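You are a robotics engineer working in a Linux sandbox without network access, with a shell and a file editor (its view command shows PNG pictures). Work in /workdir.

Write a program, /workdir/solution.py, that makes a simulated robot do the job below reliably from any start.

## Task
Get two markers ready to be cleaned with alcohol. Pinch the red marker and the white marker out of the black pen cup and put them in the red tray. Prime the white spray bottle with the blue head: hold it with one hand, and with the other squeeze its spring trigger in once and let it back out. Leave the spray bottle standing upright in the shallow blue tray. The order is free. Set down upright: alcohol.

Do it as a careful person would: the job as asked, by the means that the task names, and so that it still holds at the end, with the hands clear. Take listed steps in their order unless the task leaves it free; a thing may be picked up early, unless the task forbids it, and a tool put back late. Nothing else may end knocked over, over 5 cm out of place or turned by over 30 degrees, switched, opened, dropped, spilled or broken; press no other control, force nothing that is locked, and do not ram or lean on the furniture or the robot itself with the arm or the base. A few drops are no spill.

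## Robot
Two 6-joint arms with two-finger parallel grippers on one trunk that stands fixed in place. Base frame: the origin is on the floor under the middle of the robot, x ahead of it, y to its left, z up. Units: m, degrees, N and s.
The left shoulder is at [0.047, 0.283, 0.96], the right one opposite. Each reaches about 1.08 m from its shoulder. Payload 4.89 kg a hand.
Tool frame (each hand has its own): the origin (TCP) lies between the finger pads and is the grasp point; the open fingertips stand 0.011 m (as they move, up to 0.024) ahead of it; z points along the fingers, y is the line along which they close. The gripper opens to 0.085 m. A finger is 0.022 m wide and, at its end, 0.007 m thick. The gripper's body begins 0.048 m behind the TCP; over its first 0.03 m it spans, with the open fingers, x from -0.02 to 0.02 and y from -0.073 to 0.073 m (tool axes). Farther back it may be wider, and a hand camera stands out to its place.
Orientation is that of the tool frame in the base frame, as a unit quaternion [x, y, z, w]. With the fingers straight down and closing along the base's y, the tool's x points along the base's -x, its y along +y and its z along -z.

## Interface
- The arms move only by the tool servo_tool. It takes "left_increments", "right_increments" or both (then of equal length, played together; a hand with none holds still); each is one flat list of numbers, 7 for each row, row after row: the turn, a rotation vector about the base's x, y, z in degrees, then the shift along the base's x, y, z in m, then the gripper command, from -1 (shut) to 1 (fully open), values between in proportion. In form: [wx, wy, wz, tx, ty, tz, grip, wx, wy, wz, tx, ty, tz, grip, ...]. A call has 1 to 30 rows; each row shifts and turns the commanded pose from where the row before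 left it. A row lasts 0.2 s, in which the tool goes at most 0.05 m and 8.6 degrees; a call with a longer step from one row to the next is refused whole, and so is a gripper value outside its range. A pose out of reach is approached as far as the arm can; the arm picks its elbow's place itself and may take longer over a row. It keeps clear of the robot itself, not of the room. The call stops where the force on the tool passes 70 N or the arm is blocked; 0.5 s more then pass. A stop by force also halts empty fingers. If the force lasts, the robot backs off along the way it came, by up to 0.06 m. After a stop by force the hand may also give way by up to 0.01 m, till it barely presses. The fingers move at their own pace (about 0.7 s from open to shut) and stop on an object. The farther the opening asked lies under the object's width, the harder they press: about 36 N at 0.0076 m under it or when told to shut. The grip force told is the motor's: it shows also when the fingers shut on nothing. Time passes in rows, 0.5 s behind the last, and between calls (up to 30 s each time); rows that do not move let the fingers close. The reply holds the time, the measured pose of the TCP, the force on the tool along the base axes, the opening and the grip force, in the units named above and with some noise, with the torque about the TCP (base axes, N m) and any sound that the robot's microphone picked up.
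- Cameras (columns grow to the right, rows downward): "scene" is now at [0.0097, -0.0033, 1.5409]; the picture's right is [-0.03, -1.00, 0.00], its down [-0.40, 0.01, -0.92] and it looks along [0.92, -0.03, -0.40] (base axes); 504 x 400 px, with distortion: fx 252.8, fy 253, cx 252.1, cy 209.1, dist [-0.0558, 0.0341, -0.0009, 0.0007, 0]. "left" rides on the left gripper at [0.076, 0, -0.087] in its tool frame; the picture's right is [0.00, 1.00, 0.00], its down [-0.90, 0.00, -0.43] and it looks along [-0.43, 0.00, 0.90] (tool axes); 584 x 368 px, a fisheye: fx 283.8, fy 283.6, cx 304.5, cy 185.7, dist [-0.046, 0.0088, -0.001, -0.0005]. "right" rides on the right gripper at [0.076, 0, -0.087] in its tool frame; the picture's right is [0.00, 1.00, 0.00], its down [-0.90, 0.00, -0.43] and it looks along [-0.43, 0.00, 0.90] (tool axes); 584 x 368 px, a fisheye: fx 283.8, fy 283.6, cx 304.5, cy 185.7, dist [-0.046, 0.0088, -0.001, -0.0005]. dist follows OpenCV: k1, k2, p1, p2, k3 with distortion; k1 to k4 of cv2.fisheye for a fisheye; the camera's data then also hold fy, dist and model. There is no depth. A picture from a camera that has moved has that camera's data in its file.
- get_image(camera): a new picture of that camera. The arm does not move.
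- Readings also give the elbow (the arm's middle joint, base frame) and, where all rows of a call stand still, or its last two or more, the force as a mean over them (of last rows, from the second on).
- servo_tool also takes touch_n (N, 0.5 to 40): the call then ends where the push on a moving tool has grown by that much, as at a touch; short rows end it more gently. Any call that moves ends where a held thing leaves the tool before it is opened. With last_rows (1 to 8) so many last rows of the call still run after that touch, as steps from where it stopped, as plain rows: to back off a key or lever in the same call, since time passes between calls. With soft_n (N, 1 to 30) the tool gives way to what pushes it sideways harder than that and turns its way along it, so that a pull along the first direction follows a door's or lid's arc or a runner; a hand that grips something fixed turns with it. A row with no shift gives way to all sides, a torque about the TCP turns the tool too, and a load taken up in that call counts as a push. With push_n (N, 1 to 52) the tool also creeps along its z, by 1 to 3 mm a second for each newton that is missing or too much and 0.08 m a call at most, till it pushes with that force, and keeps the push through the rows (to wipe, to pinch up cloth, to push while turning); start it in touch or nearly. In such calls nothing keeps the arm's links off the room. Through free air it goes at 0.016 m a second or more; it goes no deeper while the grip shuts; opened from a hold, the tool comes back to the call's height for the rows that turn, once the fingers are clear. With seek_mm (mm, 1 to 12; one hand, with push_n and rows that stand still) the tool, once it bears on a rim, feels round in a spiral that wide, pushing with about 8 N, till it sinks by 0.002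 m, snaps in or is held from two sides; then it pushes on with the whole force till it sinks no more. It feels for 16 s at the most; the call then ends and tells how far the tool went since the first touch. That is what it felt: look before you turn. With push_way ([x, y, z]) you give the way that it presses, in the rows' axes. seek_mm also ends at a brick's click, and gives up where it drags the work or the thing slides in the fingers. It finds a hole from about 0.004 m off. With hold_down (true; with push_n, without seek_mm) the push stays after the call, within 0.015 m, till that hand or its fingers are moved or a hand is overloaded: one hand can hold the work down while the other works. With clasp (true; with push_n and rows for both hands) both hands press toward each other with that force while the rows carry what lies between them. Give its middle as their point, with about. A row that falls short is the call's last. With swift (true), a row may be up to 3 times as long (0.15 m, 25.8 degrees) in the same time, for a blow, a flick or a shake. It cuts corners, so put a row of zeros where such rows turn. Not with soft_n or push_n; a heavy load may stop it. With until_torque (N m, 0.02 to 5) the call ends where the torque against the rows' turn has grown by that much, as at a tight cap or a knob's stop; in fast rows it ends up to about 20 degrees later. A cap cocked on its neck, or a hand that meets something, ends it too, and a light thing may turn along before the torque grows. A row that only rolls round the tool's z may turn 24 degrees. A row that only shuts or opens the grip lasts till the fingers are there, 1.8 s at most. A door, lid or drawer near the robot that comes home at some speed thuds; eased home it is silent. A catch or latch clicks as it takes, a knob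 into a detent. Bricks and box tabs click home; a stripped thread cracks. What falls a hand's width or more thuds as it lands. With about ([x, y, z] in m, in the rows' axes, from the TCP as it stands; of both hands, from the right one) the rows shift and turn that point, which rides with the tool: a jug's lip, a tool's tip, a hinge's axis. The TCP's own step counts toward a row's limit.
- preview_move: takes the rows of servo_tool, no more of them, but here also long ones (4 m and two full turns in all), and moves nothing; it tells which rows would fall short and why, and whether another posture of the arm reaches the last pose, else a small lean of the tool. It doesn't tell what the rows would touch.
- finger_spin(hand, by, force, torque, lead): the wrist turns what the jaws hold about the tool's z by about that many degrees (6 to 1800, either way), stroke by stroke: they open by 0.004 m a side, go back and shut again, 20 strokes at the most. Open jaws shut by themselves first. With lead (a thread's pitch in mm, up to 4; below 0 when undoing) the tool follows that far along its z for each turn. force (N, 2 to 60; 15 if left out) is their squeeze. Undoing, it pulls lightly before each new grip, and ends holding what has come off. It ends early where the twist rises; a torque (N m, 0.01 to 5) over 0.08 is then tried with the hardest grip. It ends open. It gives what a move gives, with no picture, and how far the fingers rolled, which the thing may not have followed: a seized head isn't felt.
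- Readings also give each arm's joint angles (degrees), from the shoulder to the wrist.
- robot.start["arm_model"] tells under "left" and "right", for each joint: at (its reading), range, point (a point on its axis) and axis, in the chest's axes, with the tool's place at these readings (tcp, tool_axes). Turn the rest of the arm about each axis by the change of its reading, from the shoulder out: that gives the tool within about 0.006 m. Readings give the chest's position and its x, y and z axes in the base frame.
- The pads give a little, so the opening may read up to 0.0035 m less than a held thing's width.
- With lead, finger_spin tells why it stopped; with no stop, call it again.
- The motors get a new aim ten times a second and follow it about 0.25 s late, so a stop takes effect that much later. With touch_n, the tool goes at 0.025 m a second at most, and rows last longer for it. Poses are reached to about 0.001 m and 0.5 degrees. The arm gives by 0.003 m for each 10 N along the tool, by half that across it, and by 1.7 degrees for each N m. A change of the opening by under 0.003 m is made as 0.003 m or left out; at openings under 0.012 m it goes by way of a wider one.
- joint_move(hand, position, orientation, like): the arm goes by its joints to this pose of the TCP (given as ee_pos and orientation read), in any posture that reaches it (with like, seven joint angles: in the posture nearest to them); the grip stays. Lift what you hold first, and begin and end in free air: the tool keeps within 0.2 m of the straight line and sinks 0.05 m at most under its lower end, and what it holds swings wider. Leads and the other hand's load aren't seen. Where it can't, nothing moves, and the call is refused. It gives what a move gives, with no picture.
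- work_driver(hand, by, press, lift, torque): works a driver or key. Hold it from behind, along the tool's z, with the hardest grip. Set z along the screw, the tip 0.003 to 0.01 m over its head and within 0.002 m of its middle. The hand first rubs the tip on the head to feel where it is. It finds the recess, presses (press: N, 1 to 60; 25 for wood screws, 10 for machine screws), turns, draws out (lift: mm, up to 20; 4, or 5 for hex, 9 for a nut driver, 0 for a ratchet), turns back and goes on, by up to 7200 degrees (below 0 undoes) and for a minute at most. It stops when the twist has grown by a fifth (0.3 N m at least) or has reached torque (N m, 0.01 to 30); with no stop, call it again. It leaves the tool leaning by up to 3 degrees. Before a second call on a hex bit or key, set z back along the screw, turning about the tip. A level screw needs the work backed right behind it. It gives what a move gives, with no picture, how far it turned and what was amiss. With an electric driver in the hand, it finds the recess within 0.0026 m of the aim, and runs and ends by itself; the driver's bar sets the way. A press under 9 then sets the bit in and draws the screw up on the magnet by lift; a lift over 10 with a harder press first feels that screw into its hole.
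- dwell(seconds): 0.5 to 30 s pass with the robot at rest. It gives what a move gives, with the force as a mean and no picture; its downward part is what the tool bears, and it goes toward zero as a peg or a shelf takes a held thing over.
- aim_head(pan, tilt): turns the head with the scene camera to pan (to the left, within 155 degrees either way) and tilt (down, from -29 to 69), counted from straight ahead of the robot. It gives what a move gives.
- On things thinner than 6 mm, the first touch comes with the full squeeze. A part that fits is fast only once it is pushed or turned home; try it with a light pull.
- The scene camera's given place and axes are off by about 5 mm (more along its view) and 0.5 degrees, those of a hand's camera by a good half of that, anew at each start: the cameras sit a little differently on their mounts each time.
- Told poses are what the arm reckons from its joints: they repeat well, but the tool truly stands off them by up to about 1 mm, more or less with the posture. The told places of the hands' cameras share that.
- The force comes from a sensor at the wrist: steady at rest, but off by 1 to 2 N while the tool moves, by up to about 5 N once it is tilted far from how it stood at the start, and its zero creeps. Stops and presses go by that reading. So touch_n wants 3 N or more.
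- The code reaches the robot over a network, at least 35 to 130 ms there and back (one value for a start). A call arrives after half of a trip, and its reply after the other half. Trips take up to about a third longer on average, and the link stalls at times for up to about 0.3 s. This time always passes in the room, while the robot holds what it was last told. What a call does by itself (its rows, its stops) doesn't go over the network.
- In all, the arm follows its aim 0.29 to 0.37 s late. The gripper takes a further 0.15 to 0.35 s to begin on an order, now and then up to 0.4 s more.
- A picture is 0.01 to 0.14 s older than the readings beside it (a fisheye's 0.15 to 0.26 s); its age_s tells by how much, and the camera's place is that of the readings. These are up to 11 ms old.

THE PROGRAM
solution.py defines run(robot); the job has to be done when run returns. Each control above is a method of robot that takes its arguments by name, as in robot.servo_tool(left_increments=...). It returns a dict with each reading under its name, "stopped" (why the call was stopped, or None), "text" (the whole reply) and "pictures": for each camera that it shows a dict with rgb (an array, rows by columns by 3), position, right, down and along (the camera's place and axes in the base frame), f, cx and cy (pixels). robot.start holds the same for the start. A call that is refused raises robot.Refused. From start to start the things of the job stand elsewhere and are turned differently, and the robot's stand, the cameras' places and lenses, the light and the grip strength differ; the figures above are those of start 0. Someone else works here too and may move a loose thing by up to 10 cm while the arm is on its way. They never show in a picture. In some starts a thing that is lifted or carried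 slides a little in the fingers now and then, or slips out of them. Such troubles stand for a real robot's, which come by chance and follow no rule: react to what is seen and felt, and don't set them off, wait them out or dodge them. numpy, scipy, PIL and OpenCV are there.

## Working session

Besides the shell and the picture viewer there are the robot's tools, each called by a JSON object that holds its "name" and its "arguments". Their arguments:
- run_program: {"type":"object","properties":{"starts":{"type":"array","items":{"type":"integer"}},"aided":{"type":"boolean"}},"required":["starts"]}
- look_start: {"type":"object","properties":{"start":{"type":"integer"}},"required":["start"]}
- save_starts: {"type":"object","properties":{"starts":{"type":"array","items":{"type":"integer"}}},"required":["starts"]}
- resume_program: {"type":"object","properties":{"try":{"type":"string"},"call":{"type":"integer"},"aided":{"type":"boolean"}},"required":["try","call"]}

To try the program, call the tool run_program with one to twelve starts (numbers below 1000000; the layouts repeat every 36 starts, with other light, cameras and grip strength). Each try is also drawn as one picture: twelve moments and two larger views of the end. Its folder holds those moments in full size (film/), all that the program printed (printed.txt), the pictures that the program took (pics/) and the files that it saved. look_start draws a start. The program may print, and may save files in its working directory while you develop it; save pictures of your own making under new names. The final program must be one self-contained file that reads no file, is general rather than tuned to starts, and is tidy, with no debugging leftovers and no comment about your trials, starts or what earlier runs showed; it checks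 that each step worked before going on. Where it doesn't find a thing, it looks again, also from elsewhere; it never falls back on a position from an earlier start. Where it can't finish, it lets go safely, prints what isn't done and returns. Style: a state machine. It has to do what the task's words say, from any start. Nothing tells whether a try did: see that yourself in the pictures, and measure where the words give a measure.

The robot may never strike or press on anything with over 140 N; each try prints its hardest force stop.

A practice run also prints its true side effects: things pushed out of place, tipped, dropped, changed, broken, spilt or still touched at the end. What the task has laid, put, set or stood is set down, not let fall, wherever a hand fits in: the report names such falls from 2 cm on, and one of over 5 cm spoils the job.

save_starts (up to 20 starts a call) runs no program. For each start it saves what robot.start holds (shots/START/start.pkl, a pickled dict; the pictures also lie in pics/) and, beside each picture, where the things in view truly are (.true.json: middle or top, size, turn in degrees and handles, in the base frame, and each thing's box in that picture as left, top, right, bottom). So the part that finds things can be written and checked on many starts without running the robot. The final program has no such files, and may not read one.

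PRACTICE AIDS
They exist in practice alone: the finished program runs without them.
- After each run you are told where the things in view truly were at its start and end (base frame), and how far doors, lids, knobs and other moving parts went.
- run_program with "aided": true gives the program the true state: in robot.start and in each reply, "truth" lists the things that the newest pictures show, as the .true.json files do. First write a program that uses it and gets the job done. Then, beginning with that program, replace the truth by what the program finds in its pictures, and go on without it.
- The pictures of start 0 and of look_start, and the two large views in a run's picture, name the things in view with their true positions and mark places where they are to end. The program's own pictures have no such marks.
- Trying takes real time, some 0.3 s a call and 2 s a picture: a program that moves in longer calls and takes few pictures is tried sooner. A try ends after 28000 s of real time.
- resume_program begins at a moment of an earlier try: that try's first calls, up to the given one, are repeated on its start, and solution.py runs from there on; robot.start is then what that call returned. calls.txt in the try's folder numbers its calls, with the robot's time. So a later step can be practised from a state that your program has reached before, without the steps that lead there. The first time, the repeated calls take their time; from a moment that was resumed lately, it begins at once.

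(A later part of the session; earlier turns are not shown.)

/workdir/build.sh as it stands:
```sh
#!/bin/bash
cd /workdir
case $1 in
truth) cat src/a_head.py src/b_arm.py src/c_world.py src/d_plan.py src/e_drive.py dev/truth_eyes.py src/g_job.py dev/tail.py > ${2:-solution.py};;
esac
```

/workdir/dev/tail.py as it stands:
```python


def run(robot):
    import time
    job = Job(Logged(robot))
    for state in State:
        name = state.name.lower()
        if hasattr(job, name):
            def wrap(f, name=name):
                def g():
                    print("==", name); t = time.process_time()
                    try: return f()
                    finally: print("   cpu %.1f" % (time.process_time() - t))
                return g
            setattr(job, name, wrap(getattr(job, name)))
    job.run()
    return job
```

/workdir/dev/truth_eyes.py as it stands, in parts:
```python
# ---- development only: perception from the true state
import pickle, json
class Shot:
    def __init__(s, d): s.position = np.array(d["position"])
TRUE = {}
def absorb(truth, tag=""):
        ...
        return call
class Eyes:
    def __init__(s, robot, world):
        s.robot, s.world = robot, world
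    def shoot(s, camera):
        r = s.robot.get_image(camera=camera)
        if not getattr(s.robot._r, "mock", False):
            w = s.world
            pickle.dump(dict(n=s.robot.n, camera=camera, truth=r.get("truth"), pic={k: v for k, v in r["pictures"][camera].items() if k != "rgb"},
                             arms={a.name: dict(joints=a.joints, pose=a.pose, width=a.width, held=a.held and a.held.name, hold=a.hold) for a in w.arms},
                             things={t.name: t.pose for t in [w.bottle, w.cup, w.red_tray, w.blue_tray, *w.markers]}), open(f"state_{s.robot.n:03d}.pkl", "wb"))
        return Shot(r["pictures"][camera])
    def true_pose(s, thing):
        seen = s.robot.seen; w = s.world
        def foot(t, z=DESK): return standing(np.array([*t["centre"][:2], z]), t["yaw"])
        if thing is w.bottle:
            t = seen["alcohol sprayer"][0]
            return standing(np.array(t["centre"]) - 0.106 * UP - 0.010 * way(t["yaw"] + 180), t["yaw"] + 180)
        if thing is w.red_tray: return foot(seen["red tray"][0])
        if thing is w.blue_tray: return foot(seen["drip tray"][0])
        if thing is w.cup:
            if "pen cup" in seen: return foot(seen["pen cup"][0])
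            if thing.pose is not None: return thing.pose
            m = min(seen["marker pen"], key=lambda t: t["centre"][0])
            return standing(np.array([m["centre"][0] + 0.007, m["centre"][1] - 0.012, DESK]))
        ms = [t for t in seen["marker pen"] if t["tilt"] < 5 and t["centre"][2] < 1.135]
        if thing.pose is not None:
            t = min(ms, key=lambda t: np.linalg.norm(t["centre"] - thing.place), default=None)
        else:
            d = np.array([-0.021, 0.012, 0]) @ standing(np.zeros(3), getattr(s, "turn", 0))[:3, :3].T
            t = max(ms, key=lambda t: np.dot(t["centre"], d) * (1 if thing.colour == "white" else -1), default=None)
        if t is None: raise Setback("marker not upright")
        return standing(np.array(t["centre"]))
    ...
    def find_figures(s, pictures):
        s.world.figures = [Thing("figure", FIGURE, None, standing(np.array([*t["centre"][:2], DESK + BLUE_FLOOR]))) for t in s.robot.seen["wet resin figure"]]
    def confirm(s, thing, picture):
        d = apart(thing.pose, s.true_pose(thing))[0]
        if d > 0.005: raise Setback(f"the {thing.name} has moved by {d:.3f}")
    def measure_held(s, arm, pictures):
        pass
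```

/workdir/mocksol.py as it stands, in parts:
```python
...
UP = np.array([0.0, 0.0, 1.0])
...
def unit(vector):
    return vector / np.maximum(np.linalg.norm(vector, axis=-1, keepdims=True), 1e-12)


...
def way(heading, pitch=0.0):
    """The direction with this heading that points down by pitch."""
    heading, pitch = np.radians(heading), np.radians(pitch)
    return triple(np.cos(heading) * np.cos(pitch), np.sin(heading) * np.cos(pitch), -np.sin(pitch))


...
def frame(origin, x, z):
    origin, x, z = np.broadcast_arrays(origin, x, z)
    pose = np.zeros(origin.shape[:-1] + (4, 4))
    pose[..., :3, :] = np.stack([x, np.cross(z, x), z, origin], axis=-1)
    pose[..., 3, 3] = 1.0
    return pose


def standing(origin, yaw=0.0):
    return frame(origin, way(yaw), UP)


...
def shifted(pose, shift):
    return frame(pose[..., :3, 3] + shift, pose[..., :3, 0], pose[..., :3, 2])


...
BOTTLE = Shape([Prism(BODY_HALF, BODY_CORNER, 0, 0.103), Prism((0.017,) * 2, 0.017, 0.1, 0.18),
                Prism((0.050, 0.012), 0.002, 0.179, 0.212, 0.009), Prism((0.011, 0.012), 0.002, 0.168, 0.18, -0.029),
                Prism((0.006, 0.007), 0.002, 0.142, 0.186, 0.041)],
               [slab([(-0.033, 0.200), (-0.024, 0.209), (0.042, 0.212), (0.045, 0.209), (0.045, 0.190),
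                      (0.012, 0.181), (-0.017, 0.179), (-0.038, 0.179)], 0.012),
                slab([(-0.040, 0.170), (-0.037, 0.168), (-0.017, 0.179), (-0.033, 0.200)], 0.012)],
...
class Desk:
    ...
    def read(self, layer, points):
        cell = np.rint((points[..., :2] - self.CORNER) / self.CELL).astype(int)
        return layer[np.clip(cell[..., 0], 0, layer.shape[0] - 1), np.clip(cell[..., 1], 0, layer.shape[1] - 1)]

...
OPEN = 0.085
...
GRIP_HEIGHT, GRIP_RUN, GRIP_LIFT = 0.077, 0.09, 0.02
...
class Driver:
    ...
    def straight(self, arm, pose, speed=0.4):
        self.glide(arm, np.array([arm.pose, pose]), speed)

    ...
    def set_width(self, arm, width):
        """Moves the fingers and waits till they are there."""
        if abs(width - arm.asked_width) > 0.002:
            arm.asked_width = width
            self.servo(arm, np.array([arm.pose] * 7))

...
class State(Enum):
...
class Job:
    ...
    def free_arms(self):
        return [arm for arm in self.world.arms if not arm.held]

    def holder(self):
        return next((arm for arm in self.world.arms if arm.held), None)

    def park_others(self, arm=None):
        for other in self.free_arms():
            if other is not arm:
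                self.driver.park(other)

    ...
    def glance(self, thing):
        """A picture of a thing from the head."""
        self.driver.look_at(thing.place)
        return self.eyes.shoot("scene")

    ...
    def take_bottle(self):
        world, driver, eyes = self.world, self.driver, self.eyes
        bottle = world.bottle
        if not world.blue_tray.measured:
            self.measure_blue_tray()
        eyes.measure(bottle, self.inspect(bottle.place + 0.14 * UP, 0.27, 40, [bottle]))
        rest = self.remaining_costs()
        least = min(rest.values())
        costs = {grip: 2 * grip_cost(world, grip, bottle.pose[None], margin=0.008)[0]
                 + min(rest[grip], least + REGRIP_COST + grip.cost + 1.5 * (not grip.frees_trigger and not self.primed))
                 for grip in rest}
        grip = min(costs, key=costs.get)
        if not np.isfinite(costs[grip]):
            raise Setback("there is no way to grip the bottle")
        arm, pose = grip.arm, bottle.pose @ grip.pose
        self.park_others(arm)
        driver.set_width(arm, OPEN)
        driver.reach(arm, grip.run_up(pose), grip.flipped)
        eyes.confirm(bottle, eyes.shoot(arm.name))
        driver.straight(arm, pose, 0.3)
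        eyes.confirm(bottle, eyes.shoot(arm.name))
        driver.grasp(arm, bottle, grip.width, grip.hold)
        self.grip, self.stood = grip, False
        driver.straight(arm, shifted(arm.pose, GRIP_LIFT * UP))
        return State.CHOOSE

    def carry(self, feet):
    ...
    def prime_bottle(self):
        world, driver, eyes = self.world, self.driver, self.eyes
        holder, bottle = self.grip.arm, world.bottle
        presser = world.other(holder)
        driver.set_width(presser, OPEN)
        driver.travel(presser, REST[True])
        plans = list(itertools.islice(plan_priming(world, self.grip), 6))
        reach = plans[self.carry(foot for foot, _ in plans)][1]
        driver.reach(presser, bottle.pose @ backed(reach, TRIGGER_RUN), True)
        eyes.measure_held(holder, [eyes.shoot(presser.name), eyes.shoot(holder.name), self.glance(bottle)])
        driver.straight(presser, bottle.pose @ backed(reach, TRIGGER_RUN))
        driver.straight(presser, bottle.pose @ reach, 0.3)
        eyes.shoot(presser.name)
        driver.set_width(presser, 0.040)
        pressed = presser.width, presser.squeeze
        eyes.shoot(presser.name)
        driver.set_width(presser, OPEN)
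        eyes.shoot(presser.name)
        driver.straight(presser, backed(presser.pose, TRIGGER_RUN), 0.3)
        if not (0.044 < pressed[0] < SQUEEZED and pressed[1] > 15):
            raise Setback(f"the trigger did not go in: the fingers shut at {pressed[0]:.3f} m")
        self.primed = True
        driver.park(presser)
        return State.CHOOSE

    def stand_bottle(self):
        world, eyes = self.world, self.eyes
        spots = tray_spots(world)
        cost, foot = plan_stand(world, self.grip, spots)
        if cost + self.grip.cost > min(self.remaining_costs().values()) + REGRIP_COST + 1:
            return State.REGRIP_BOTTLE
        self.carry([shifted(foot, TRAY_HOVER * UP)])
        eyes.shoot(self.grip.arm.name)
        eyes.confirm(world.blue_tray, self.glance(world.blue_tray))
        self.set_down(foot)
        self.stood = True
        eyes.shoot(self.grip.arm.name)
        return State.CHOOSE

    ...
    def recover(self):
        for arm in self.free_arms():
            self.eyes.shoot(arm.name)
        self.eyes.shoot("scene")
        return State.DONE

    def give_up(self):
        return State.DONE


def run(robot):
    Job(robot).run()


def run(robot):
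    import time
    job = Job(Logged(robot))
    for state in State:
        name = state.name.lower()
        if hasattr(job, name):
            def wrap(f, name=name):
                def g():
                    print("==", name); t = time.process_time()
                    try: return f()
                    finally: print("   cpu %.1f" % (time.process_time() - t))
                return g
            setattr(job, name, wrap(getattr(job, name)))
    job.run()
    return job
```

View /workdir/v/a.png

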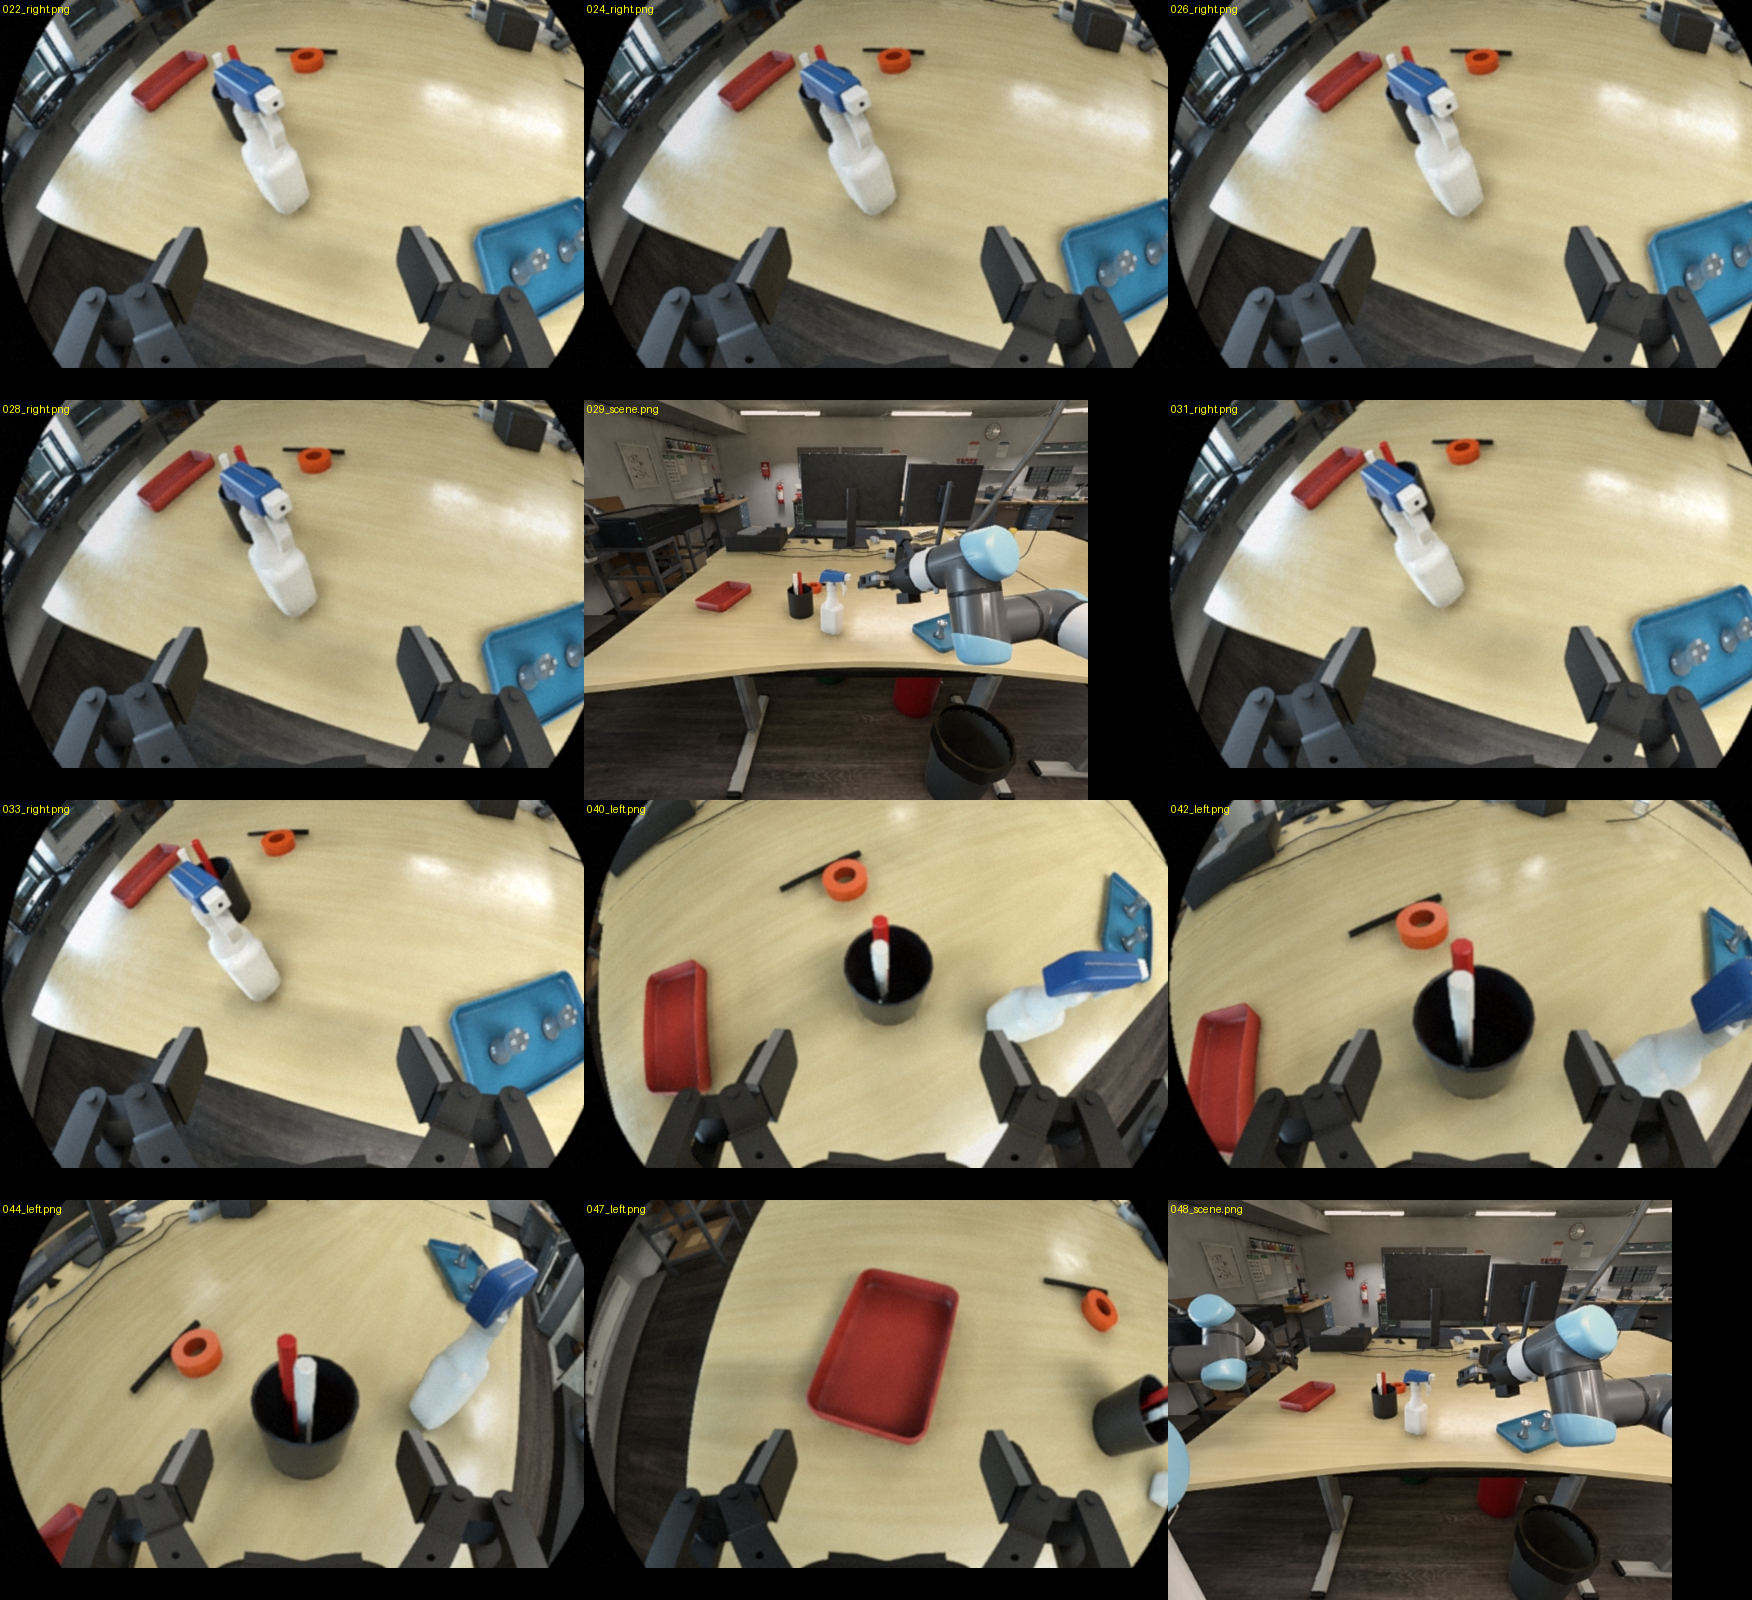

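```bash
cd /workdir; ls runs/007_start2/pics | grep png | tr '\n' ' '; ls runs/007_start2 | tr '\n' ' '; sed -n 1,100p runs/007_start2/printed.txt | grep -B1 'marker pe' | cut -c1-150 | sed -n 3,60p
```

```text
000_left.png 000_right.png 000_scene.png 005_scene.png 007_scene.png 011_left.png 013_left.png 018_left.png 023_left.png 026_left.png 030_left.png 032_scene.png 036_left.png 038_scene.png 045_left.png 048_left.png 050_left.png 056_left.png 058_left.png 062_left.png 064_scene.png 068_left.png 070_scene.png 077_left.png 081_right.png 084_right.png 088_left.png 090_left.png 097_right.png 099_right.png 112_right.png 116_right.png 118_right.png 120_right.png 133_left.png 134_right.png 136_scene.png 139_left.png 141_left.png 143_left.png 146_left.png 147_scene.png calls.txt film film.png pics printed.txt solution.py --
  [10] servo_tool t=18.1 rows=[('l', 13)] L[0.7797, 0.1883, 1.2922] 0.0851/0.0 R[0.3371, -0.3551, 1.4577] 0.0851/0.0 
        tape roll [1.0, 0.15, 1.062] y0.0 t0  | marker pe [1.05, 0.175, 1.057] y0.0 t89 
--
  [21] servo_tool t=44.0 rows=[('l', 7)] L[0.7922, 0.1975, 1.1768] 0.0136/39.9 R[0.3371, -0.3549, 1.4577] 0.0851/0.1 
        marker pe [0.802, 0.191, 1.129] y0.0 t1 
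  [22] servo_tool t=47.2 rows=[('l', 12)] L[0.792, 0.1979, 1.2877] 0.0136/40.3 R[0.3371, -0.3549, 1.4578] 0.0851/0.2 
        marker pe [0.802, 0.191, 1.24] y0.0 t0 
--
  [26] servo_tool t=51.9 rows=[('l', 12)] L[0.8267, 0.313, 1.4076] 0.0136/39.7 R[0.3371, -0.3549, 1.4578] 0.0851/0.1 
        marker pe [0.837, 0.306, 1.359] y-2.0 t0 
  [27] servo_tool t=58.2 rows=[('l', 28)] L[0.6863, 0.4282, 1.1361] 0.0136/39.8 R[0.3371, -0.3549, 1.4578] 0.0851/0.2 
        marker pe [0.645, 0.398, 1.119] y112.0 t83 
--
  [31] servo_tool t=62.1 rows=[('l', 8)] L[0.6858, 0.4285, 1.0924] 0.0136/39.8 R[0.3371, -0.3549, 1.4578] 0.0851/0.0 
        marker pe [0.644, 0.399, 1.076] y112.0 t83 
  [32] servo_tool t=64.2 rows=[('l', 11)] L[0.6855, 0.4284, 1.0838] 0.0136/39.9 R[0.3372, -0.3549, 1.4577] 0.0851/0.1 stopped in row 7 (left hand): th
        marker pe [0.644, 0.399, 1.068] y113.0 t84 
  [33] servo_tool t=65.9 rows=[('l', 5)] L[0.6853, 0.4284, 1.0849] 0.0136/40.0 R[0.3371, -0.355, 1.4577] 0.0851/0.0 
        marker pe [0.644, 0.399, 1.069] y113.0 t84 
  [34] servo_tool t=68.5 rows=[('l', 7)] L[0.6853, 0.4284, 1.0849] 0.0231/0.0 R[0.3371, -0.355, 1.4577] 0.0851/0.0 
        marker pe [0.647, 0.395, 1.061] y126.0 t89 
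--
  [47] servo_tool t=93.8 rows=[('l', 7)] L[0.8105, 0.18, 1.1766] 0.014/40.4 R[0.3371, -0.3549, 1.4577] 0.0851/0.1 
        marker pe [0.824, 0.179, 1.129] y0.0 t0 
  [48] servo_tool t=96.9 rows=[('l', 12)] L[0.8111, 0.1801, 1.2872] 0.014/39.8 R[0.3371, -0.3549, 1.4578] 0.0851/0.1 
        marker pe [0.825, 0.179, 1.239] y0.0 t0 
--
  [52] servo_tool t=102.3 rows=[('l', 15)] L[0.7713, 0.3193, 1.4763] 0.014/39.9 R[0.3371, -0.3549, 1.4578] 0.0851/0.0 
        marker pe [0.784, 0.319, 1.429] y0.0 t1 
  [53] servo_tool t=108.3 rows=[('l', 26)] L[0.6605, 0.4638, 1.1358] 0.014/39.3 R[0.3372, -0.3549, 1.4577] 0.0851/0.0 
        marker pe [0.62, 0.435, 1.122] y3.0 t90 
  [54] get_image left
        marker pe [0.62, 0.435, 1.122] y4.0 t90 
  [55] aim_head t=109.8 rows=[] L[0.6605, 0.4637, 1.1358] 0.014/39.8 R[0.3371, -0.3549, 1.4577] 0.0851/0.1 
        marker pe [0.621, 0.435, 1.122] y5.0 t90 
--
  [57] servo_tool t=112.2 rows=[('l', 8)] L[0.6604, 0.4645, 1.0933] 0.014/39.8 R[0.3371, -0.355, 1.4578] 0.0851/0.2 
        marker pe [0.62, 0.436, 1.08] y-44.0 t90 
  [58] servo_tool t=114.9 rows=[('l', 11)] L[0.6603, 0.4642, 1.0797] 0.014/40.2 R[0.337, -0.355, 1.4578] 0.0851/0.2 stopped in row 10 (left hand): the
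        marker pe [0.62, 0.436, 1.066] y-75.0 t90  | marker pe [0.647, 0.395, 1.06] y126.0 t89 
  [59] servo_tool t=116.7 rows=[('l', 5)] L[0.6605, 0.4644, 1.0803] 0.014/40.0 R[0.3371, -0.355, 1.4577] 0.0851/0.1 
        marker pe [0.62, 0.436, 1.067] y-74.0 t90 
  [60] servo_tool t=119.2 rows=[('l', 7)] L[0.6605, 0.4644, 1.0803] 0.0231/0.0 R[0.3371, -0.3549, 1.4577] 0.0851/0.1 
        marker pe [0.621, 0.436, 1.061] y-19.0 t89 
```

```bash
cd /workdir; python3 - <<'EOF'
p='/workdir/dev/truth_eyes.py'; s=open(p).read()
a=s.index("TRUE = {}"); b=s.index("class Eyes:")
logged='''LOG = open("log.txt", "w") if __name__ != "mocksol" else None
def log(*a):
    print(*a, file=LOG, flush=True)
def true_bottle(seen):
    t = seen["alcohol sprayer"][0]; c = np.array(t["centre"])
    if "alcohol sprayer trigger" not in seen or t["tilt"] < 1:
        return standing(c - 0.106 * UP - 0.010 * way(t["yaw"] + 180), t["yaw"] + 180)
    g = seen["alcohol sprayer trigger"][0]
    R = Rotation.align_vectors([unit(np.array(g["axis"])), unit(g["pivot"] - c)], [[0, 1, 0], unit(np.array([0.026, 0, 0.079]))])[0].as_matrix()
    return frame(c - R @ [0.010, 0, 0.106], R[:, 0], R[:, 2])
class Logged:
    def __init__(s, robot):
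        s._r = robot; s.start = robot.start; s.Refused = robot.Refused; s.n = 0; s.truth = robot.start.get("truth"); s.prev = set(); s.seen = {}; s.world = None
        s.keep(s.truth)
    def keep(s, truth):
        by = {}
        for t in truth or []:
            if "top" in t and not any("centre" in u and u["name"] == t["name"] for u in truth): t = dict(t, centre=t["top"])
            if "centre" in t: by.setdefault(t["name"], []).append(t)
        for k, v in by.items():
            if len(v) >= len(s.seen.get(k, [])) or k not in ("marker pen", "wet resin figure"): s.seen[k] = v
            else:
                old = list(s.seen[k])
                for t in v:
                    i = int(np.argmin([np.linalg.norm(np.subtract(u["centre"], t["centre"])) for u in old])); old.pop(i)
                s.seen[k] = v + old
    def __getattr__(s, name):
        f = getattr(s._r, name)
        def call(**kw):
            r = f(**kw); s.n += 1
            s.truth = r.get("truth"); s.keep(s.truth)
            line_ = f"  [{s.n}] {name} " + (kw.get("camera", "") if name == "get_image" else f"t={r['t']} {[(k[0], len(v) // 7) for k, v in kw.items() if k.endswith('increments')]} L{r['left_ee_pos']} {r['left_grip_width']}/{r['left_grip_force']} R{r['right_ee_pos']} {r['right_grip_width']}/{r['right_grip_force']} {(r['stopped'] or '').split(';')[0]}")
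            ch = []
            held = [a for a in s.world.arms if a.held] if s.world else []
            for t in s.truth or []:
                if "centre" not in t: continue
                key = (t["name"], tuple(t["centre"]), t.get("yaw"), t.get("tilt"), t.get("now"))
                if key not in s.prev and "trigger" not in t["name"] or (t.get("now") or 0) > 1:
                    ch.append(f"{t['name'][:9]} {t['centre']} y{t.get('yaw')} t{t.get('tilt')} {t.get('now', '')}")
                s.prev.add(key)
            if held and name != "get_image" and s.seen:
                a = held[0]; R = Rotation.from_quat(r[a.name + "_orientation"]).as_matrix(); p = np.array(r[a.name + "_ee_pos"])
                mid = (a.hold @ [0.010, 0, 0.106, 1] if a.held.shape is BOTTLE else a.hold[:, 3])[:3]
                rel = min(((np.array(t["centre"]) - p) @ R - mid for t in s.seen["alcohol sprayer" if a.held.shape is BOTTLE else "marker pen"]), key=np.linalg.norm)
                ch.append(f"HOLD {np.rint(rel * 1000).astype(int).tolist()} F{r[a.name + '_wrist_force']}")
            log(line_ + ("\\n        " + " | ".join(ch) if ch else ""))
            extra = [l for l in r.get("text", "").split("\\n") if "sound" in l or "heard" in l or "micro" in l]
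            if extra: log("        TEXT", extra, [k for k in r if "left" not in k and "right" not in k])
            return r
        return call
'''
open('/workdir/dev/logged.py','w').write("# ---- development only\nimport pickle, json\n"+logged)
s=s[:a]+s[b:]
s=s.replace('if not getattr(s.robot._r, "mock", False):','if LOG:')
s=s.replace('''            t = seen["alcohol sprayer"][0]
            return standing(np.array(t["centre"]) - 0.106 * UP - 0.010 * way(t["yaw"] + 180), t["yaw"] + 180)''','''            return true_bottle(seen)''')
s=s.replace('''    def measure_held(s, arm, pictures):
        pass''','''    def measure_held(s, arm, pictures):
        if arm.held is s.world.bottle:
            arm.held.pose = true_bottle(s.robot.seen); arm.hold = np.linalg.inv(arm.pose) @ arm.held.pose''')
s=s.replace('pic={k: v for k, v in r["pictures"][camera].items() if k != "rgb"}','pic=r["pictures"][camera], seen=s.robot.seen')
open(p,'w').write(s)
p='/workdir/dev/tail.py'; s=open(p).read()
s=s.replace('print("==", name)','log("==", name)').replace('finally: print("   cpu','except Setback as e: log("SETBACK", e); raise\n                    finally: log("   cpu').replace("    for state in State:","    job.driver.robot.world = job.world\n    for state in State:")
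open(p,'w').write(s)
p='/workdir/src/g_job.py'; s=open(p).read()
s=s.replace('''        for arm in self.free_arms():
            self.eyes.shoot(arm.name)
        self.eyes.shoot("scene")
        return State.DONE
''','''        for arm in self.free_arms():
            self.eyes.shoot(arm.name)
        self.eyes.shoot("scene")
        if self.setbacks > 3: return State.DONE
        for thing in (self.world.bottle, self.world.red_tray, self.world.blue_tray, self.world.cup):
            if not (self.holder() and self.holder().held is thing): thing.pose = self.eyes.true_pose(thing)
        if self.world.figures: self.eyes.find_figures([])
        for arm in self.free_arms():
            self.driver.set_width(arm, OPEN)
        self.park_others()
        self.eyes.shoot("scene")
        return State.CHOOSE
''')
s=s.replace('''        driver.straight(arm, shifted(arm.pose, GRIP_LIFT * UP))
''','''        driver.straight(arm, shifted(arm.pose, GRIP_LIFT * UP))
        eyes.measure_held(arm, [eyes.shoot(arm.name), self.glance(bottle)])
''')
s=s.replace('''        eyes.shoot(self.grip.arm.name)
        eyes.confirm(world.blue_tray''','''        eyes.measure_held(self.grip.arm, [eyes.shoot(self.grip.arm.name)])
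        eyes.confirm(world.blue_tray''')
s=s.replace("driver.straight(presser, bottle.pose @ reach, 0.3)","driver.straight(presser, bottle.pose @ reach, 0.3)")
open(p,'w').write(s)
EOF
sed -i 's#src/e_drive.py dev/truth_eyes.py#src/e_drive.py dev/logged.py dev/truth_eyes.py#' build.sh; ./build.sh truth mocksol.py; python3 mock.py 0 1; ./build.sh truth
```

```text
0 3s robot 229s surve pinch lay_m pinch lay_m take_ prime stand check ['Both markers lie in the red tray, and the primed spray bottle stands in the blue tray.']
1 3s robot 234s surve pinch lay_m pinch lay_m take_ prime stand check ['Both markers lie in the red tray, and the primed spray bottle stands in the blue tray.']
```

{"name": "run_program", "arguments": {"starts": [0,3,5,6,7,8,9,10,13,14,15,16], "aided": true}}

```text
start 0: the program ran to its end; ended at 246 s after 121 calls; force stops 0; side effects: none; picture: runs/008_start0/film.png
truly, at the start (base frame, m): alcohol sprayer middle [0.686, 0.008, 1.156], turned 61.0 degrees; alcohol sprayer trigger middle [0.672, -0.018, 1.217], turned to -0.0 degrees (shut 0.0, open 20.0); drip tray top [0.688, -0.376, 1.054], turned -63.0 degrees; marker pen middle [0.824, 0.13, 1.129], turned 0.0 degrees; red tray middle [0.914, 0.451, 1.067], turned 163.0 degrees; marker pen middle [0.803, 0.142, 1.129], turned 0.0 degrees; wet resin figure middle [0.661, -0.322, 1.08], turned 117.0 degrees
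truly, at the end (base frame, m): alcohol sprayer middle [0.676, -0.371, 1.16], turned 27.0 degrees; alcohol sprayer trigger middle [0.649, -0.384, 1.221], turned to -0.0 degrees (shut 0.0, open 20.0); drip tray top [0.688, -0.376, 1.054], turned -63.0 degrees; marker pen middle [0.919, 0.468, 1.061], turned -144.0 degrees; red tray middle [0.914, 0.451, 1.067], turned 163.0 degrees; marker pen middle [0.907, 0.431, 1.061], turned -108.0 degrees
truly, parts that move: alcohol sprayer trigger turns from 0 (shut) to 20 (open) degrees: -0 at the start, -0 to 20 on the way, -0 at the end
Both markers lie in the red tray, and the primed spray bottle stands in the blue tray.

start 3: the program ran to its end; ended at 299 s after 138 calls; force stops 0; side effects: none; picture: runs/008_start3/film.png
truly, at the start (base frame, m): alcohol sprayer middle [0.88, -0.111, 1.156], turned 176.0 degrees; alcohol sprayer trigger middle [0.91, -0.113, 1.217], turned to -0.0 degrees (shut 0.0, open 20.0); drip tray top [0.812, -0.486, 1.054], turned 149.0 degrees; marker pen middle [0.824, 0.13, 1.129], turned 0.0 degrees; red tray middle [0.62, 0.381, 1.067], turned -136.0 degrees; marker pen middle [0.803, 0.142, 1.129], turned 0.0 degrees; pen cup middle [0.81, 0.13, 1.097], turned 0.0 degrees
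truly, at the end (base frame, m): alcohol sprayer middle [0.826, -0.483, 1.16], turned -121.0 degrees; alcohol sprayer trigger middle [0.841, -0.458, 1.221], turned to -0.0 degrees (shut 0.0, open 20.0); drip tray top [0.812, -0.486, 1.054], turned 149.0 degrees; marker pen middle [0.608, 0.394, 1.061], turned 133.0 degrees; red tray middle [0.62, 0.381, 1.067], turned -136.0 degrees; marker pen middle [0.632, 0.37, 1.061], turned 133.0 degrees
truly, parts that move: alcohol sprayer trigger turns from 0 (shut) to 20 (open) degrees: -0 at the start, -0 to 20 on the way, -0 at the end
Both markers lie in the red tray, and the primed spray bottle stands in the blue tray.

start 5: the program ran to its end; ended at 333 s after 159 calls; force stops 0; side effects: none; picture: runs/008_start5/film.png
truly, at the start (base frame, m): alcohol sprayer middle [0.989, 0.047, 1.156], turned 1.0 degrees; alcohol sprayer trigger middle [0.959, 0.046, 1.217], turned to -0.0 degrees (shut 0.0, open 20.0); drip tray top [0.781, -0.42, 1.054], turned -19.0 degrees; marker pen middle [0.774, 0.18, 1.129], turned 0.0 degrees; red tray middle [0.736, 0.387, 1.067], turned 154.0 degrees; marker pen middle [0.753, 0.192, 1.129], turned 0.0 degrees
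truly, at the end (base frame, m): alcohol sprayer middle [0.768, -0.426, 1.16], turned 72.0 degrees; alcohol sprayer trigger middle [0.759, -0.455, 1.221], turned to -0.0 degrees (shut 0.0, open 20.0); marker pen middle [0.745, 0.407, 1.061], turned -119.0 degrees; red tray middle [0.736, 0.387, 1.067], turned 154.0 degrees; marker pen middle [0.727, 0.368, 1.061], turned -117.0 degrees
truly, parts that move: alcohol sprayer trigger turns from 0 (shut) to 20 (open) degrees: -0 at the start, -0 to 20 on the way, -0 at the end
Both markers lie in the red tray, and the primed spray bottle stands in the blue tray.

start 6: the program ran to its end; ended at 331 s after 160 calls; force stops 0; side effects: none; picture: runs/008_start6/film.png
truly, at the start (base frame, m): alcohol sprayer middle [0.79, -0.043, 1.156], turned -65.0 degrees; alcohol sprayer trigger middle [0.778, -0.015, 1.217], turned to -0.0 degrees (shut 0.0, open 20.0); drip tray top [0.692, -0.22, 1.054], turned -17.0 degrees; marker pen middle [0.774, 0.18, 1.129], turned 0.0 degrees; red tray middle [0.572, 0.371, 1.067], turned 8.0 degrees; marker pen middle [0.753, 0.192, 1.129], turned 0.0 degrees; pen cup middle [0.76, 0.18, 1.097], turned 0.0 degrees
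truly, at the end (base frame, m): alcohol sprayer middle [0.679, -0.226, 1.16], turned 73.0 degrees; alcohol sprayer trigger middle [0.671, -0.255, 1.221], turned to -0.0 degrees (shut 0.0, open 20.0); marker pen middle [0.571, 0.386, 1.061], turned 96.0 degrees; red tray middle [0.572, 0.371, 1.067], turned 8.0 degrees; marker pen middle [0.576, 0.349, 1.061], turned 97.0 degrees
truly, parts that move: alcohol sprayer trigger turns from 0 (shut) to 20 (open) degrees: -0 at the start, -0 to 20 on the way, -0 at the end
Both markers lie in the red tray, and the primed spray bottle stands in the blue tray.

start 7: the program ran to its end; ended at 320 s after 148 calls; force stops 0; side effects: none; picture: runs/008_start7/film.png
truly, at the start (base frame, m): alcohol sprayer middle [0.89, -0.069, 1.156], turned 74.0 degrees; alcohol sprayer trigger middle [0.882, -0.098, 1.217], turned to -0.0 degrees (shut 0.0, open 20.0); drip tray top [0.95, -0.278, 1.054], turned 125.0 degrees; marker pen middle [0.774, 0.13, 1.129], turned 0.0 degrees; red tray middle [0.687, 0.404, 1.067], turned -30.0 degrees; marker pen middle [0.753, 0.142, 1.129], turned 0.0 degrees
truly, at the end (base frame, m): alcohol sprayer middle [0.948, -0.291, 1.16], turned 35.0 degrees; alcohol sprayer trigger middle [0.923, -0.308, 1.221], turned to -0.0 degrees (shut 0.0, open 20.0); drip tray top [0.95, -0.278, 1.054], turned 125.0 degrees; marker pen middle [0.679, 0.388, 1.061], turned 63.0 degrees; red tray middle [0.687, 0.404, 1.067], turned -30.0 degrees; marker pen middle [0.699, 0.424, 1.061], turned -121.0 degrees
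truly, parts that move: alcohol sprayer trigger turns from 0 (shut) to 20 (open) degrees: -0 at the start, -0 to 20 on the way, -0 at the end
Both markers lie in the red tray, and the primed spray bottle stands in the blue tray.

start 8: the program ran to its end; ended at 298 s after 142 calls; force stops 0; side effects: none; picture: runs/008_start8/film.png
truly, at the start (base frame, m): alcohol sprayer middle [0.809, -0.085, 1.156], turned 62.0 degrees; alcohol sprayer trigger middle [0.795, -0.112, 1.217], turned to -0.0 degrees (shut 0.0, open 20.0); drip tray top [0.701, -0.292, 1.054], turned -80.0 degrees; marker pen middle [0.874, 0.13, 1.129], turned 0.0 degrees; red tray middle [0.735, 0.447, 1.067], turned 66.0 degrees; marker pen middle [0.853, 0.142, 1.129], turned 0.0 degrees; wet resin figure middle [0.691, -0.233, 1.08], turned 100.0 degrees; drip tray middle [0.701, -0.292, 1.062], turned -80.0 degrees
truly, at the end (base frame, m): alcohol sprayer middle [0.69, -0.284, 1.16], turned 10.0 degrees; alcohol sprayer trigger middle [0.66, -0.289, 1.221], turned to -0.0 degrees (shut 0.0, open 20.0); drip tray top [0.701, -0.292, 1.054], turned -80.0 degrees; marker pen middle [0.756, 0.437, 1.061], turned 158.0 degrees; red tray middle [0.735, 0.447, 1.067], turned 66.0 degrees; marker pen middle [0.721, 0.456, 1.061], turned 155.0 degrees
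truly, parts that move: alcohol sprayer trigger turns from 0 (shut) to 20 (open) degrees: -0 at the start, -0 to 20 on the way, -0 at the end
Both markers lie in the red tray, and the primed spray bottle stands in the blue tray.

start 9: the program ran to its end; ended at 313 s after 141 calls; force stops 0; side effects: none; picture: runs/008_start9/film.png
truly, at the start (base frame, m): alcohol sprayer middle [0.618, 0.014, 1.156], turned -162.0 degrees; alcohol sprayer trigger middle [0.646, 0.023, 1.217], turned to -0.0 degrees (shut 0.0, open 20.0); drip tray top [0.752, -0.476, 1.054], turned -17.0 degrees; marker pen middle [0.774, 0.13, 1.129], turned 0.0 degrees; red tray middle [0.844, 0.491, 1.067], turned 43.0 degrees; marker pen middle [0.753, 0.142, 1.129], turned 0.0 degrees
truly, at the end (base frame, m): alcohol sprayer middle [0.739, -0.483, 1.16], turned 74.0 degrees; alcohol sprayer trigger middle [0.731, -0.512, 1.221], turned to -0.0 degrees (shut 0.0, open 20.0); drip tray top [0.752, -0.476, 1.054], turned -17.0 degrees; marker pen middle [0.834, 0.503, 1.061], turned 135.0 degrees; red tray middle [0.844, 0.491, 1.067], turned 43.0 degrees; marker pen middle [0.859, 0.477, 1.061], turned -48.0 degrees
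truly, parts that move: alcohol sprayer trigger turns from 0 (shut) to 20 (open) degrees: -0 at the start, -0 to 20 on the way, -0 at the end
Both markers lie in the red tray, and the primed spray bottle stands in the blue tray.

start 10: the program ran to its end; ended at 256 s after 133 calls; force stops 0; side effects: none; picture: runs/008_start10/film.png
truly, at the start (base frame, m): alcohol sprayer middle [1.003, -0.151, 1.156], turned 175.0 degrees; drip tray top [0.822, -0.161, 1.054], turned -95.0 degrees; marker pen middle [0.824, 0.13, 1.129], turned 0.0 degrees; red tray middle [0.603, 0.321, 1.067], turned -60.0 degrees; marker pen middle [0.803, 0.142, 1.129], turned 0.0 degrees
truly, at the end (base frame, m): alcohol sprayer middle [1.006, -0.149, 1.156], turned 173.0 degrees; drip tray top [0.822, -0.161, 1.054], turned -95.0 degrees; marker pen middle [0.62, 0.331, 1.061], turned 32.0 degrees; red tray middle [0.603, 0.321, 1.067], turned -61.0 degrees; marker pen middle [0.589, 0.314, 1.061], turned -151.0 degrees; wet resin figure middle [0.827, -0.101, 1.08], turned 85.0 degrees; drip tray middle [0.822, -0.161, 1.062], turned -95.0 degrees; wet resin figure middle [0.819, -0.201, 1.08], turned 85.0 degrees; tape roll middle [1.0, 0.1, 1.062], turned 0.0 degrees; marker pen middle [1.05, 0.125, 1.057], turned 0.0 degrees; pen cup middle [0.81, 0.13, 1.097], turned 0.0 degrees; socket block middle [1.328, -0.413, 1.105], turned 15.0 degrees
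truly, parts that move: alcohol sprayer trigger turns from 0 (shut) to 20 (open) degrees: -0 at the start, -0 to -0 on the way, -0 at the end
TAKE_BOTTLE: the fingers shut at 0.058 m, which is not the spray bottle
TAKE_BOTTLE: the fingers shut at 0.057 m, which is not the spray bottle
TAKE_BOTTLE: the fingers shut at 0.057 m, which is not the spray bottle
TAKE_BOTTLE: the fingers shut at 0.057 m, which is not the spray bottle

start 13: the program ran to its end; ended at 298 s after 135 calls; force stops 0; side effects: none; picture: runs/008_start13/film.png
truly, at the start (base frame, m): alcohol sprayer middle [0.944, 0.038, 1.156], turned -5.0 degrees; alcohol sprayer trigger middle [0.914, 0.041, 1.217], turned to -0.0 degrees (shut 0.0, open 20.0); drip tray top [0.672, -0.152, 1.054], turned -108.0 degrees; marker pen middle [0.874, 0.13, 1.129], turned 0.0 degrees; red tray middle [0.956, 0.338, 1.067], turned -153.0 degrees; marker pen middle [0.853, 0.142, 1.129], turned 0.0 degrees; wet resin figure middle [0.659, -0.19, 1.08], turned 72.0 degrees; wet resin figure middle [0.691, -0.095, 1.08], turned 72.0 degrees; drip tray middle [0.672, -0.152, 1.062], turned -108.0 degrees
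truly, at the end (base frame, m): alcohol sprayer middle [0.942, 0.04, 1.156], turned -6.0 degrees; alcohol sprayer trigger middle [0.912, 0.043, 1.217], turned to -0.0 degrees (shut 0.0, open 20.0); drip tray top [0.672, -0.152, 1.054], turned -108.0 degrees; marker pen middle [0.948, 0.35, 1.061], turned 118.0 degrees; red tray middle [0.956, 0.338, 1.067], turned -153.0 degrees; marker pen middle [0.964, 0.318, 1.061], turned -64.0 degrees; tape roll middle [1.05, 0.1, 1.062], turned 0.0 degrees; pen cup middle [0.86, 0.13, 1.097], turned 0.0 degrees; marker pen middle [1.1, 0.125, 1.057], turned 0.0 degrees; wet resin figure middle [0.691, -0.095, 1.08], turned 72.0 degrees; drip tray middle [0.672, -0.152, 1.062], turned -108.0 degrees; wet resin figure middle [0.659, -0.19, 1.08], turned 72.0 degrees
truly, parts that move: alcohol sprayer trigger turns from 0 (shut) to 20 (open) degrees: -0 at the start, -0 to -0 on the way, -0 at the end
TAKE_BOTTLE: the fingers shut at 0.072 m, which is not the spray bottle
TAKE_BOTTLE: the fingers shut at 0.072 m, which is not the spray bottle
TAKE_BOTTLE: the fingers shut at 0.073 m, which is not the spray bottle
TAKE_BOTTLE: the fingers shut at 0.072 m, which is not the spray bottle

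start 14: the program ran to its end; ended at 230 s after 117 calls; force stops 0; side effects: none; picture: runs/008_start14/film.png
truly, at the start (base frame, m): alcohol sprayer middle [0.636, 0.068, 1.156], turned 47.0 degrees; alcohol sprayer trigger middle [0.615, 0.046, 1.217], turned to -0.0 degrees (shut 0.0, open 20.0); drip tray top [0.884, -0.239, 1.054], turned -123.0 degrees; marker pen middle [0.774, 0.18, 1.129], turned 0.0 degrees; red tray middle [0.783, 0.432, 1.067], turned 96.0 degrees; marker pen middle [0.753, 0.192, 1.129], turned 0.0 degrees
truly, at the end (base frame, m): alcohol sprayer middle [0.884, -0.227, 1.16], turned -25.0 degrees; alcohol sprayer trigger middle [0.857, -0.214, 1.221], turned to -0.0 degrees (shut 0.0, open 20.0); drip tray top [0.884, -0.239, 1.054], turned -123.0 degrees; marker pen middle [0.799, 0.433, 1.061], turned 7.0 degrees; red tray middle [0.783, 0.432, 1.067], turned 96.0 degrees; marker pen middle [0.767, 0.428, 1.061], turned 4.0 degrees
truly, parts that move: alcohol sprayer trigger turns from 0 (shut) to 20 (open) degrees: -0 at the start, -0 to 20 on the way, -0 at the end
Both markers lie in the red tray, and the primed spray bottle stands in the blue tray.

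start 15: the program ran to its end; ended at 303 s after 142 calls; force stops 0; side effects: none; picture: runs/008_start15/film.png
truly, at the start (base frame, m): alcohol sprayer middle [0.755, -0.086, 1.156], turned 56.0 degrees; alcohol sprayer trigger middle [0.738, -0.11, 1.217], turned to -0.0 degrees (shut 0.0, open 20.0); marker pen middle [0.774, 0.18, 1.129], turned 0.0 degrees; red tray middle [0.688, 0.432, 1.067], turned 87.0 degrees; marker pen middle [0.753, 0.192, 1.129], turned 0.0 degrees; pen cup middle [0.76, 0.18, 1.097], turned 0.0 degrees
truly, at the end (base frame, m): alcohol sprayer middle [0.9, -0.274, 1.16], turned -102.0 degrees; alcohol sprayer trigger middle [0.906, -0.245, 1.221], turned to -0.0 degrees (shut 0.0, open 20.0); drip tray top [0.907, -0.286, 1.054], turned -12.0 degrees; marker pen middle [0.669, 0.433, 1.061], turned 179.0 degrees; red tray middle [0.688, 0.432, 1.067], turned 88.0 degrees; marker pen middle [0.708, 0.431, 1.061], turned -4.0 degrees
truly, parts that move: alcohol sprayer trigger turns from 0 (shut) to 20 (open) degrees: -0 at the start, -0 to 20 on the way, -0 at the end
Both markers lie in the red tray, and the primed spray bottle stands in the blue tray.

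start 16: the program ran to its end; ended at 292 s after 140 calls; force stops 0; side effects: none; picture: runs/008_start16/film.png
truly, at the start (base frame, m): alcohol sprayer middle [0.683, 0.094, 1.156], turned -23.0 degrees; alcohol sprayer trigger middle [0.656, 0.105, 1.217], turned to -0.0 degrees (shut 0.0, open 20.0); drip tray top [0.851, -0.426, 1.054], turned -31.0 degrees; marker pen middle [0.824, 0.18, 1.129], turned 0.0 degrees; red tray middle [0.671, 0.449, 1.067], turned -78.0 degrees; marker pen middle [0.803, 0.192, 1.129], turned 0.0 degrees; pen cup middle [0.81, 0.18, 1.097], turned 0.0 degrees
truly, at the end (base frame, m): alcohol sprayer middle [0.848, -0.414, 1.16], turned -121.0 degrees; alcohol sprayer trigger middle [0.864, -0.388, 1.221], turned to -0.0 degrees (shut 0.0, open 20.0); drip tray top [0.851, -0.426, 1.054], turned -31.0 degrees; marker pen middle [0.644, 0.444, 1.061], turned 13.0 degrees; red tray middle [0.671, 0.449, 1.067], turned -78.0 degrees; marker pen middle [0.692, 0.454, 1.061], turned -169.0 degrees
truly, parts that move: alcohol sprayer trigger turns from 0 (shut) to 20 (open) degrees: -0 at the start, -0 to 20 on the way, -0 at the end
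Both markers lie in the red tray, and the primed spray bottle stands in the blue tray.
```

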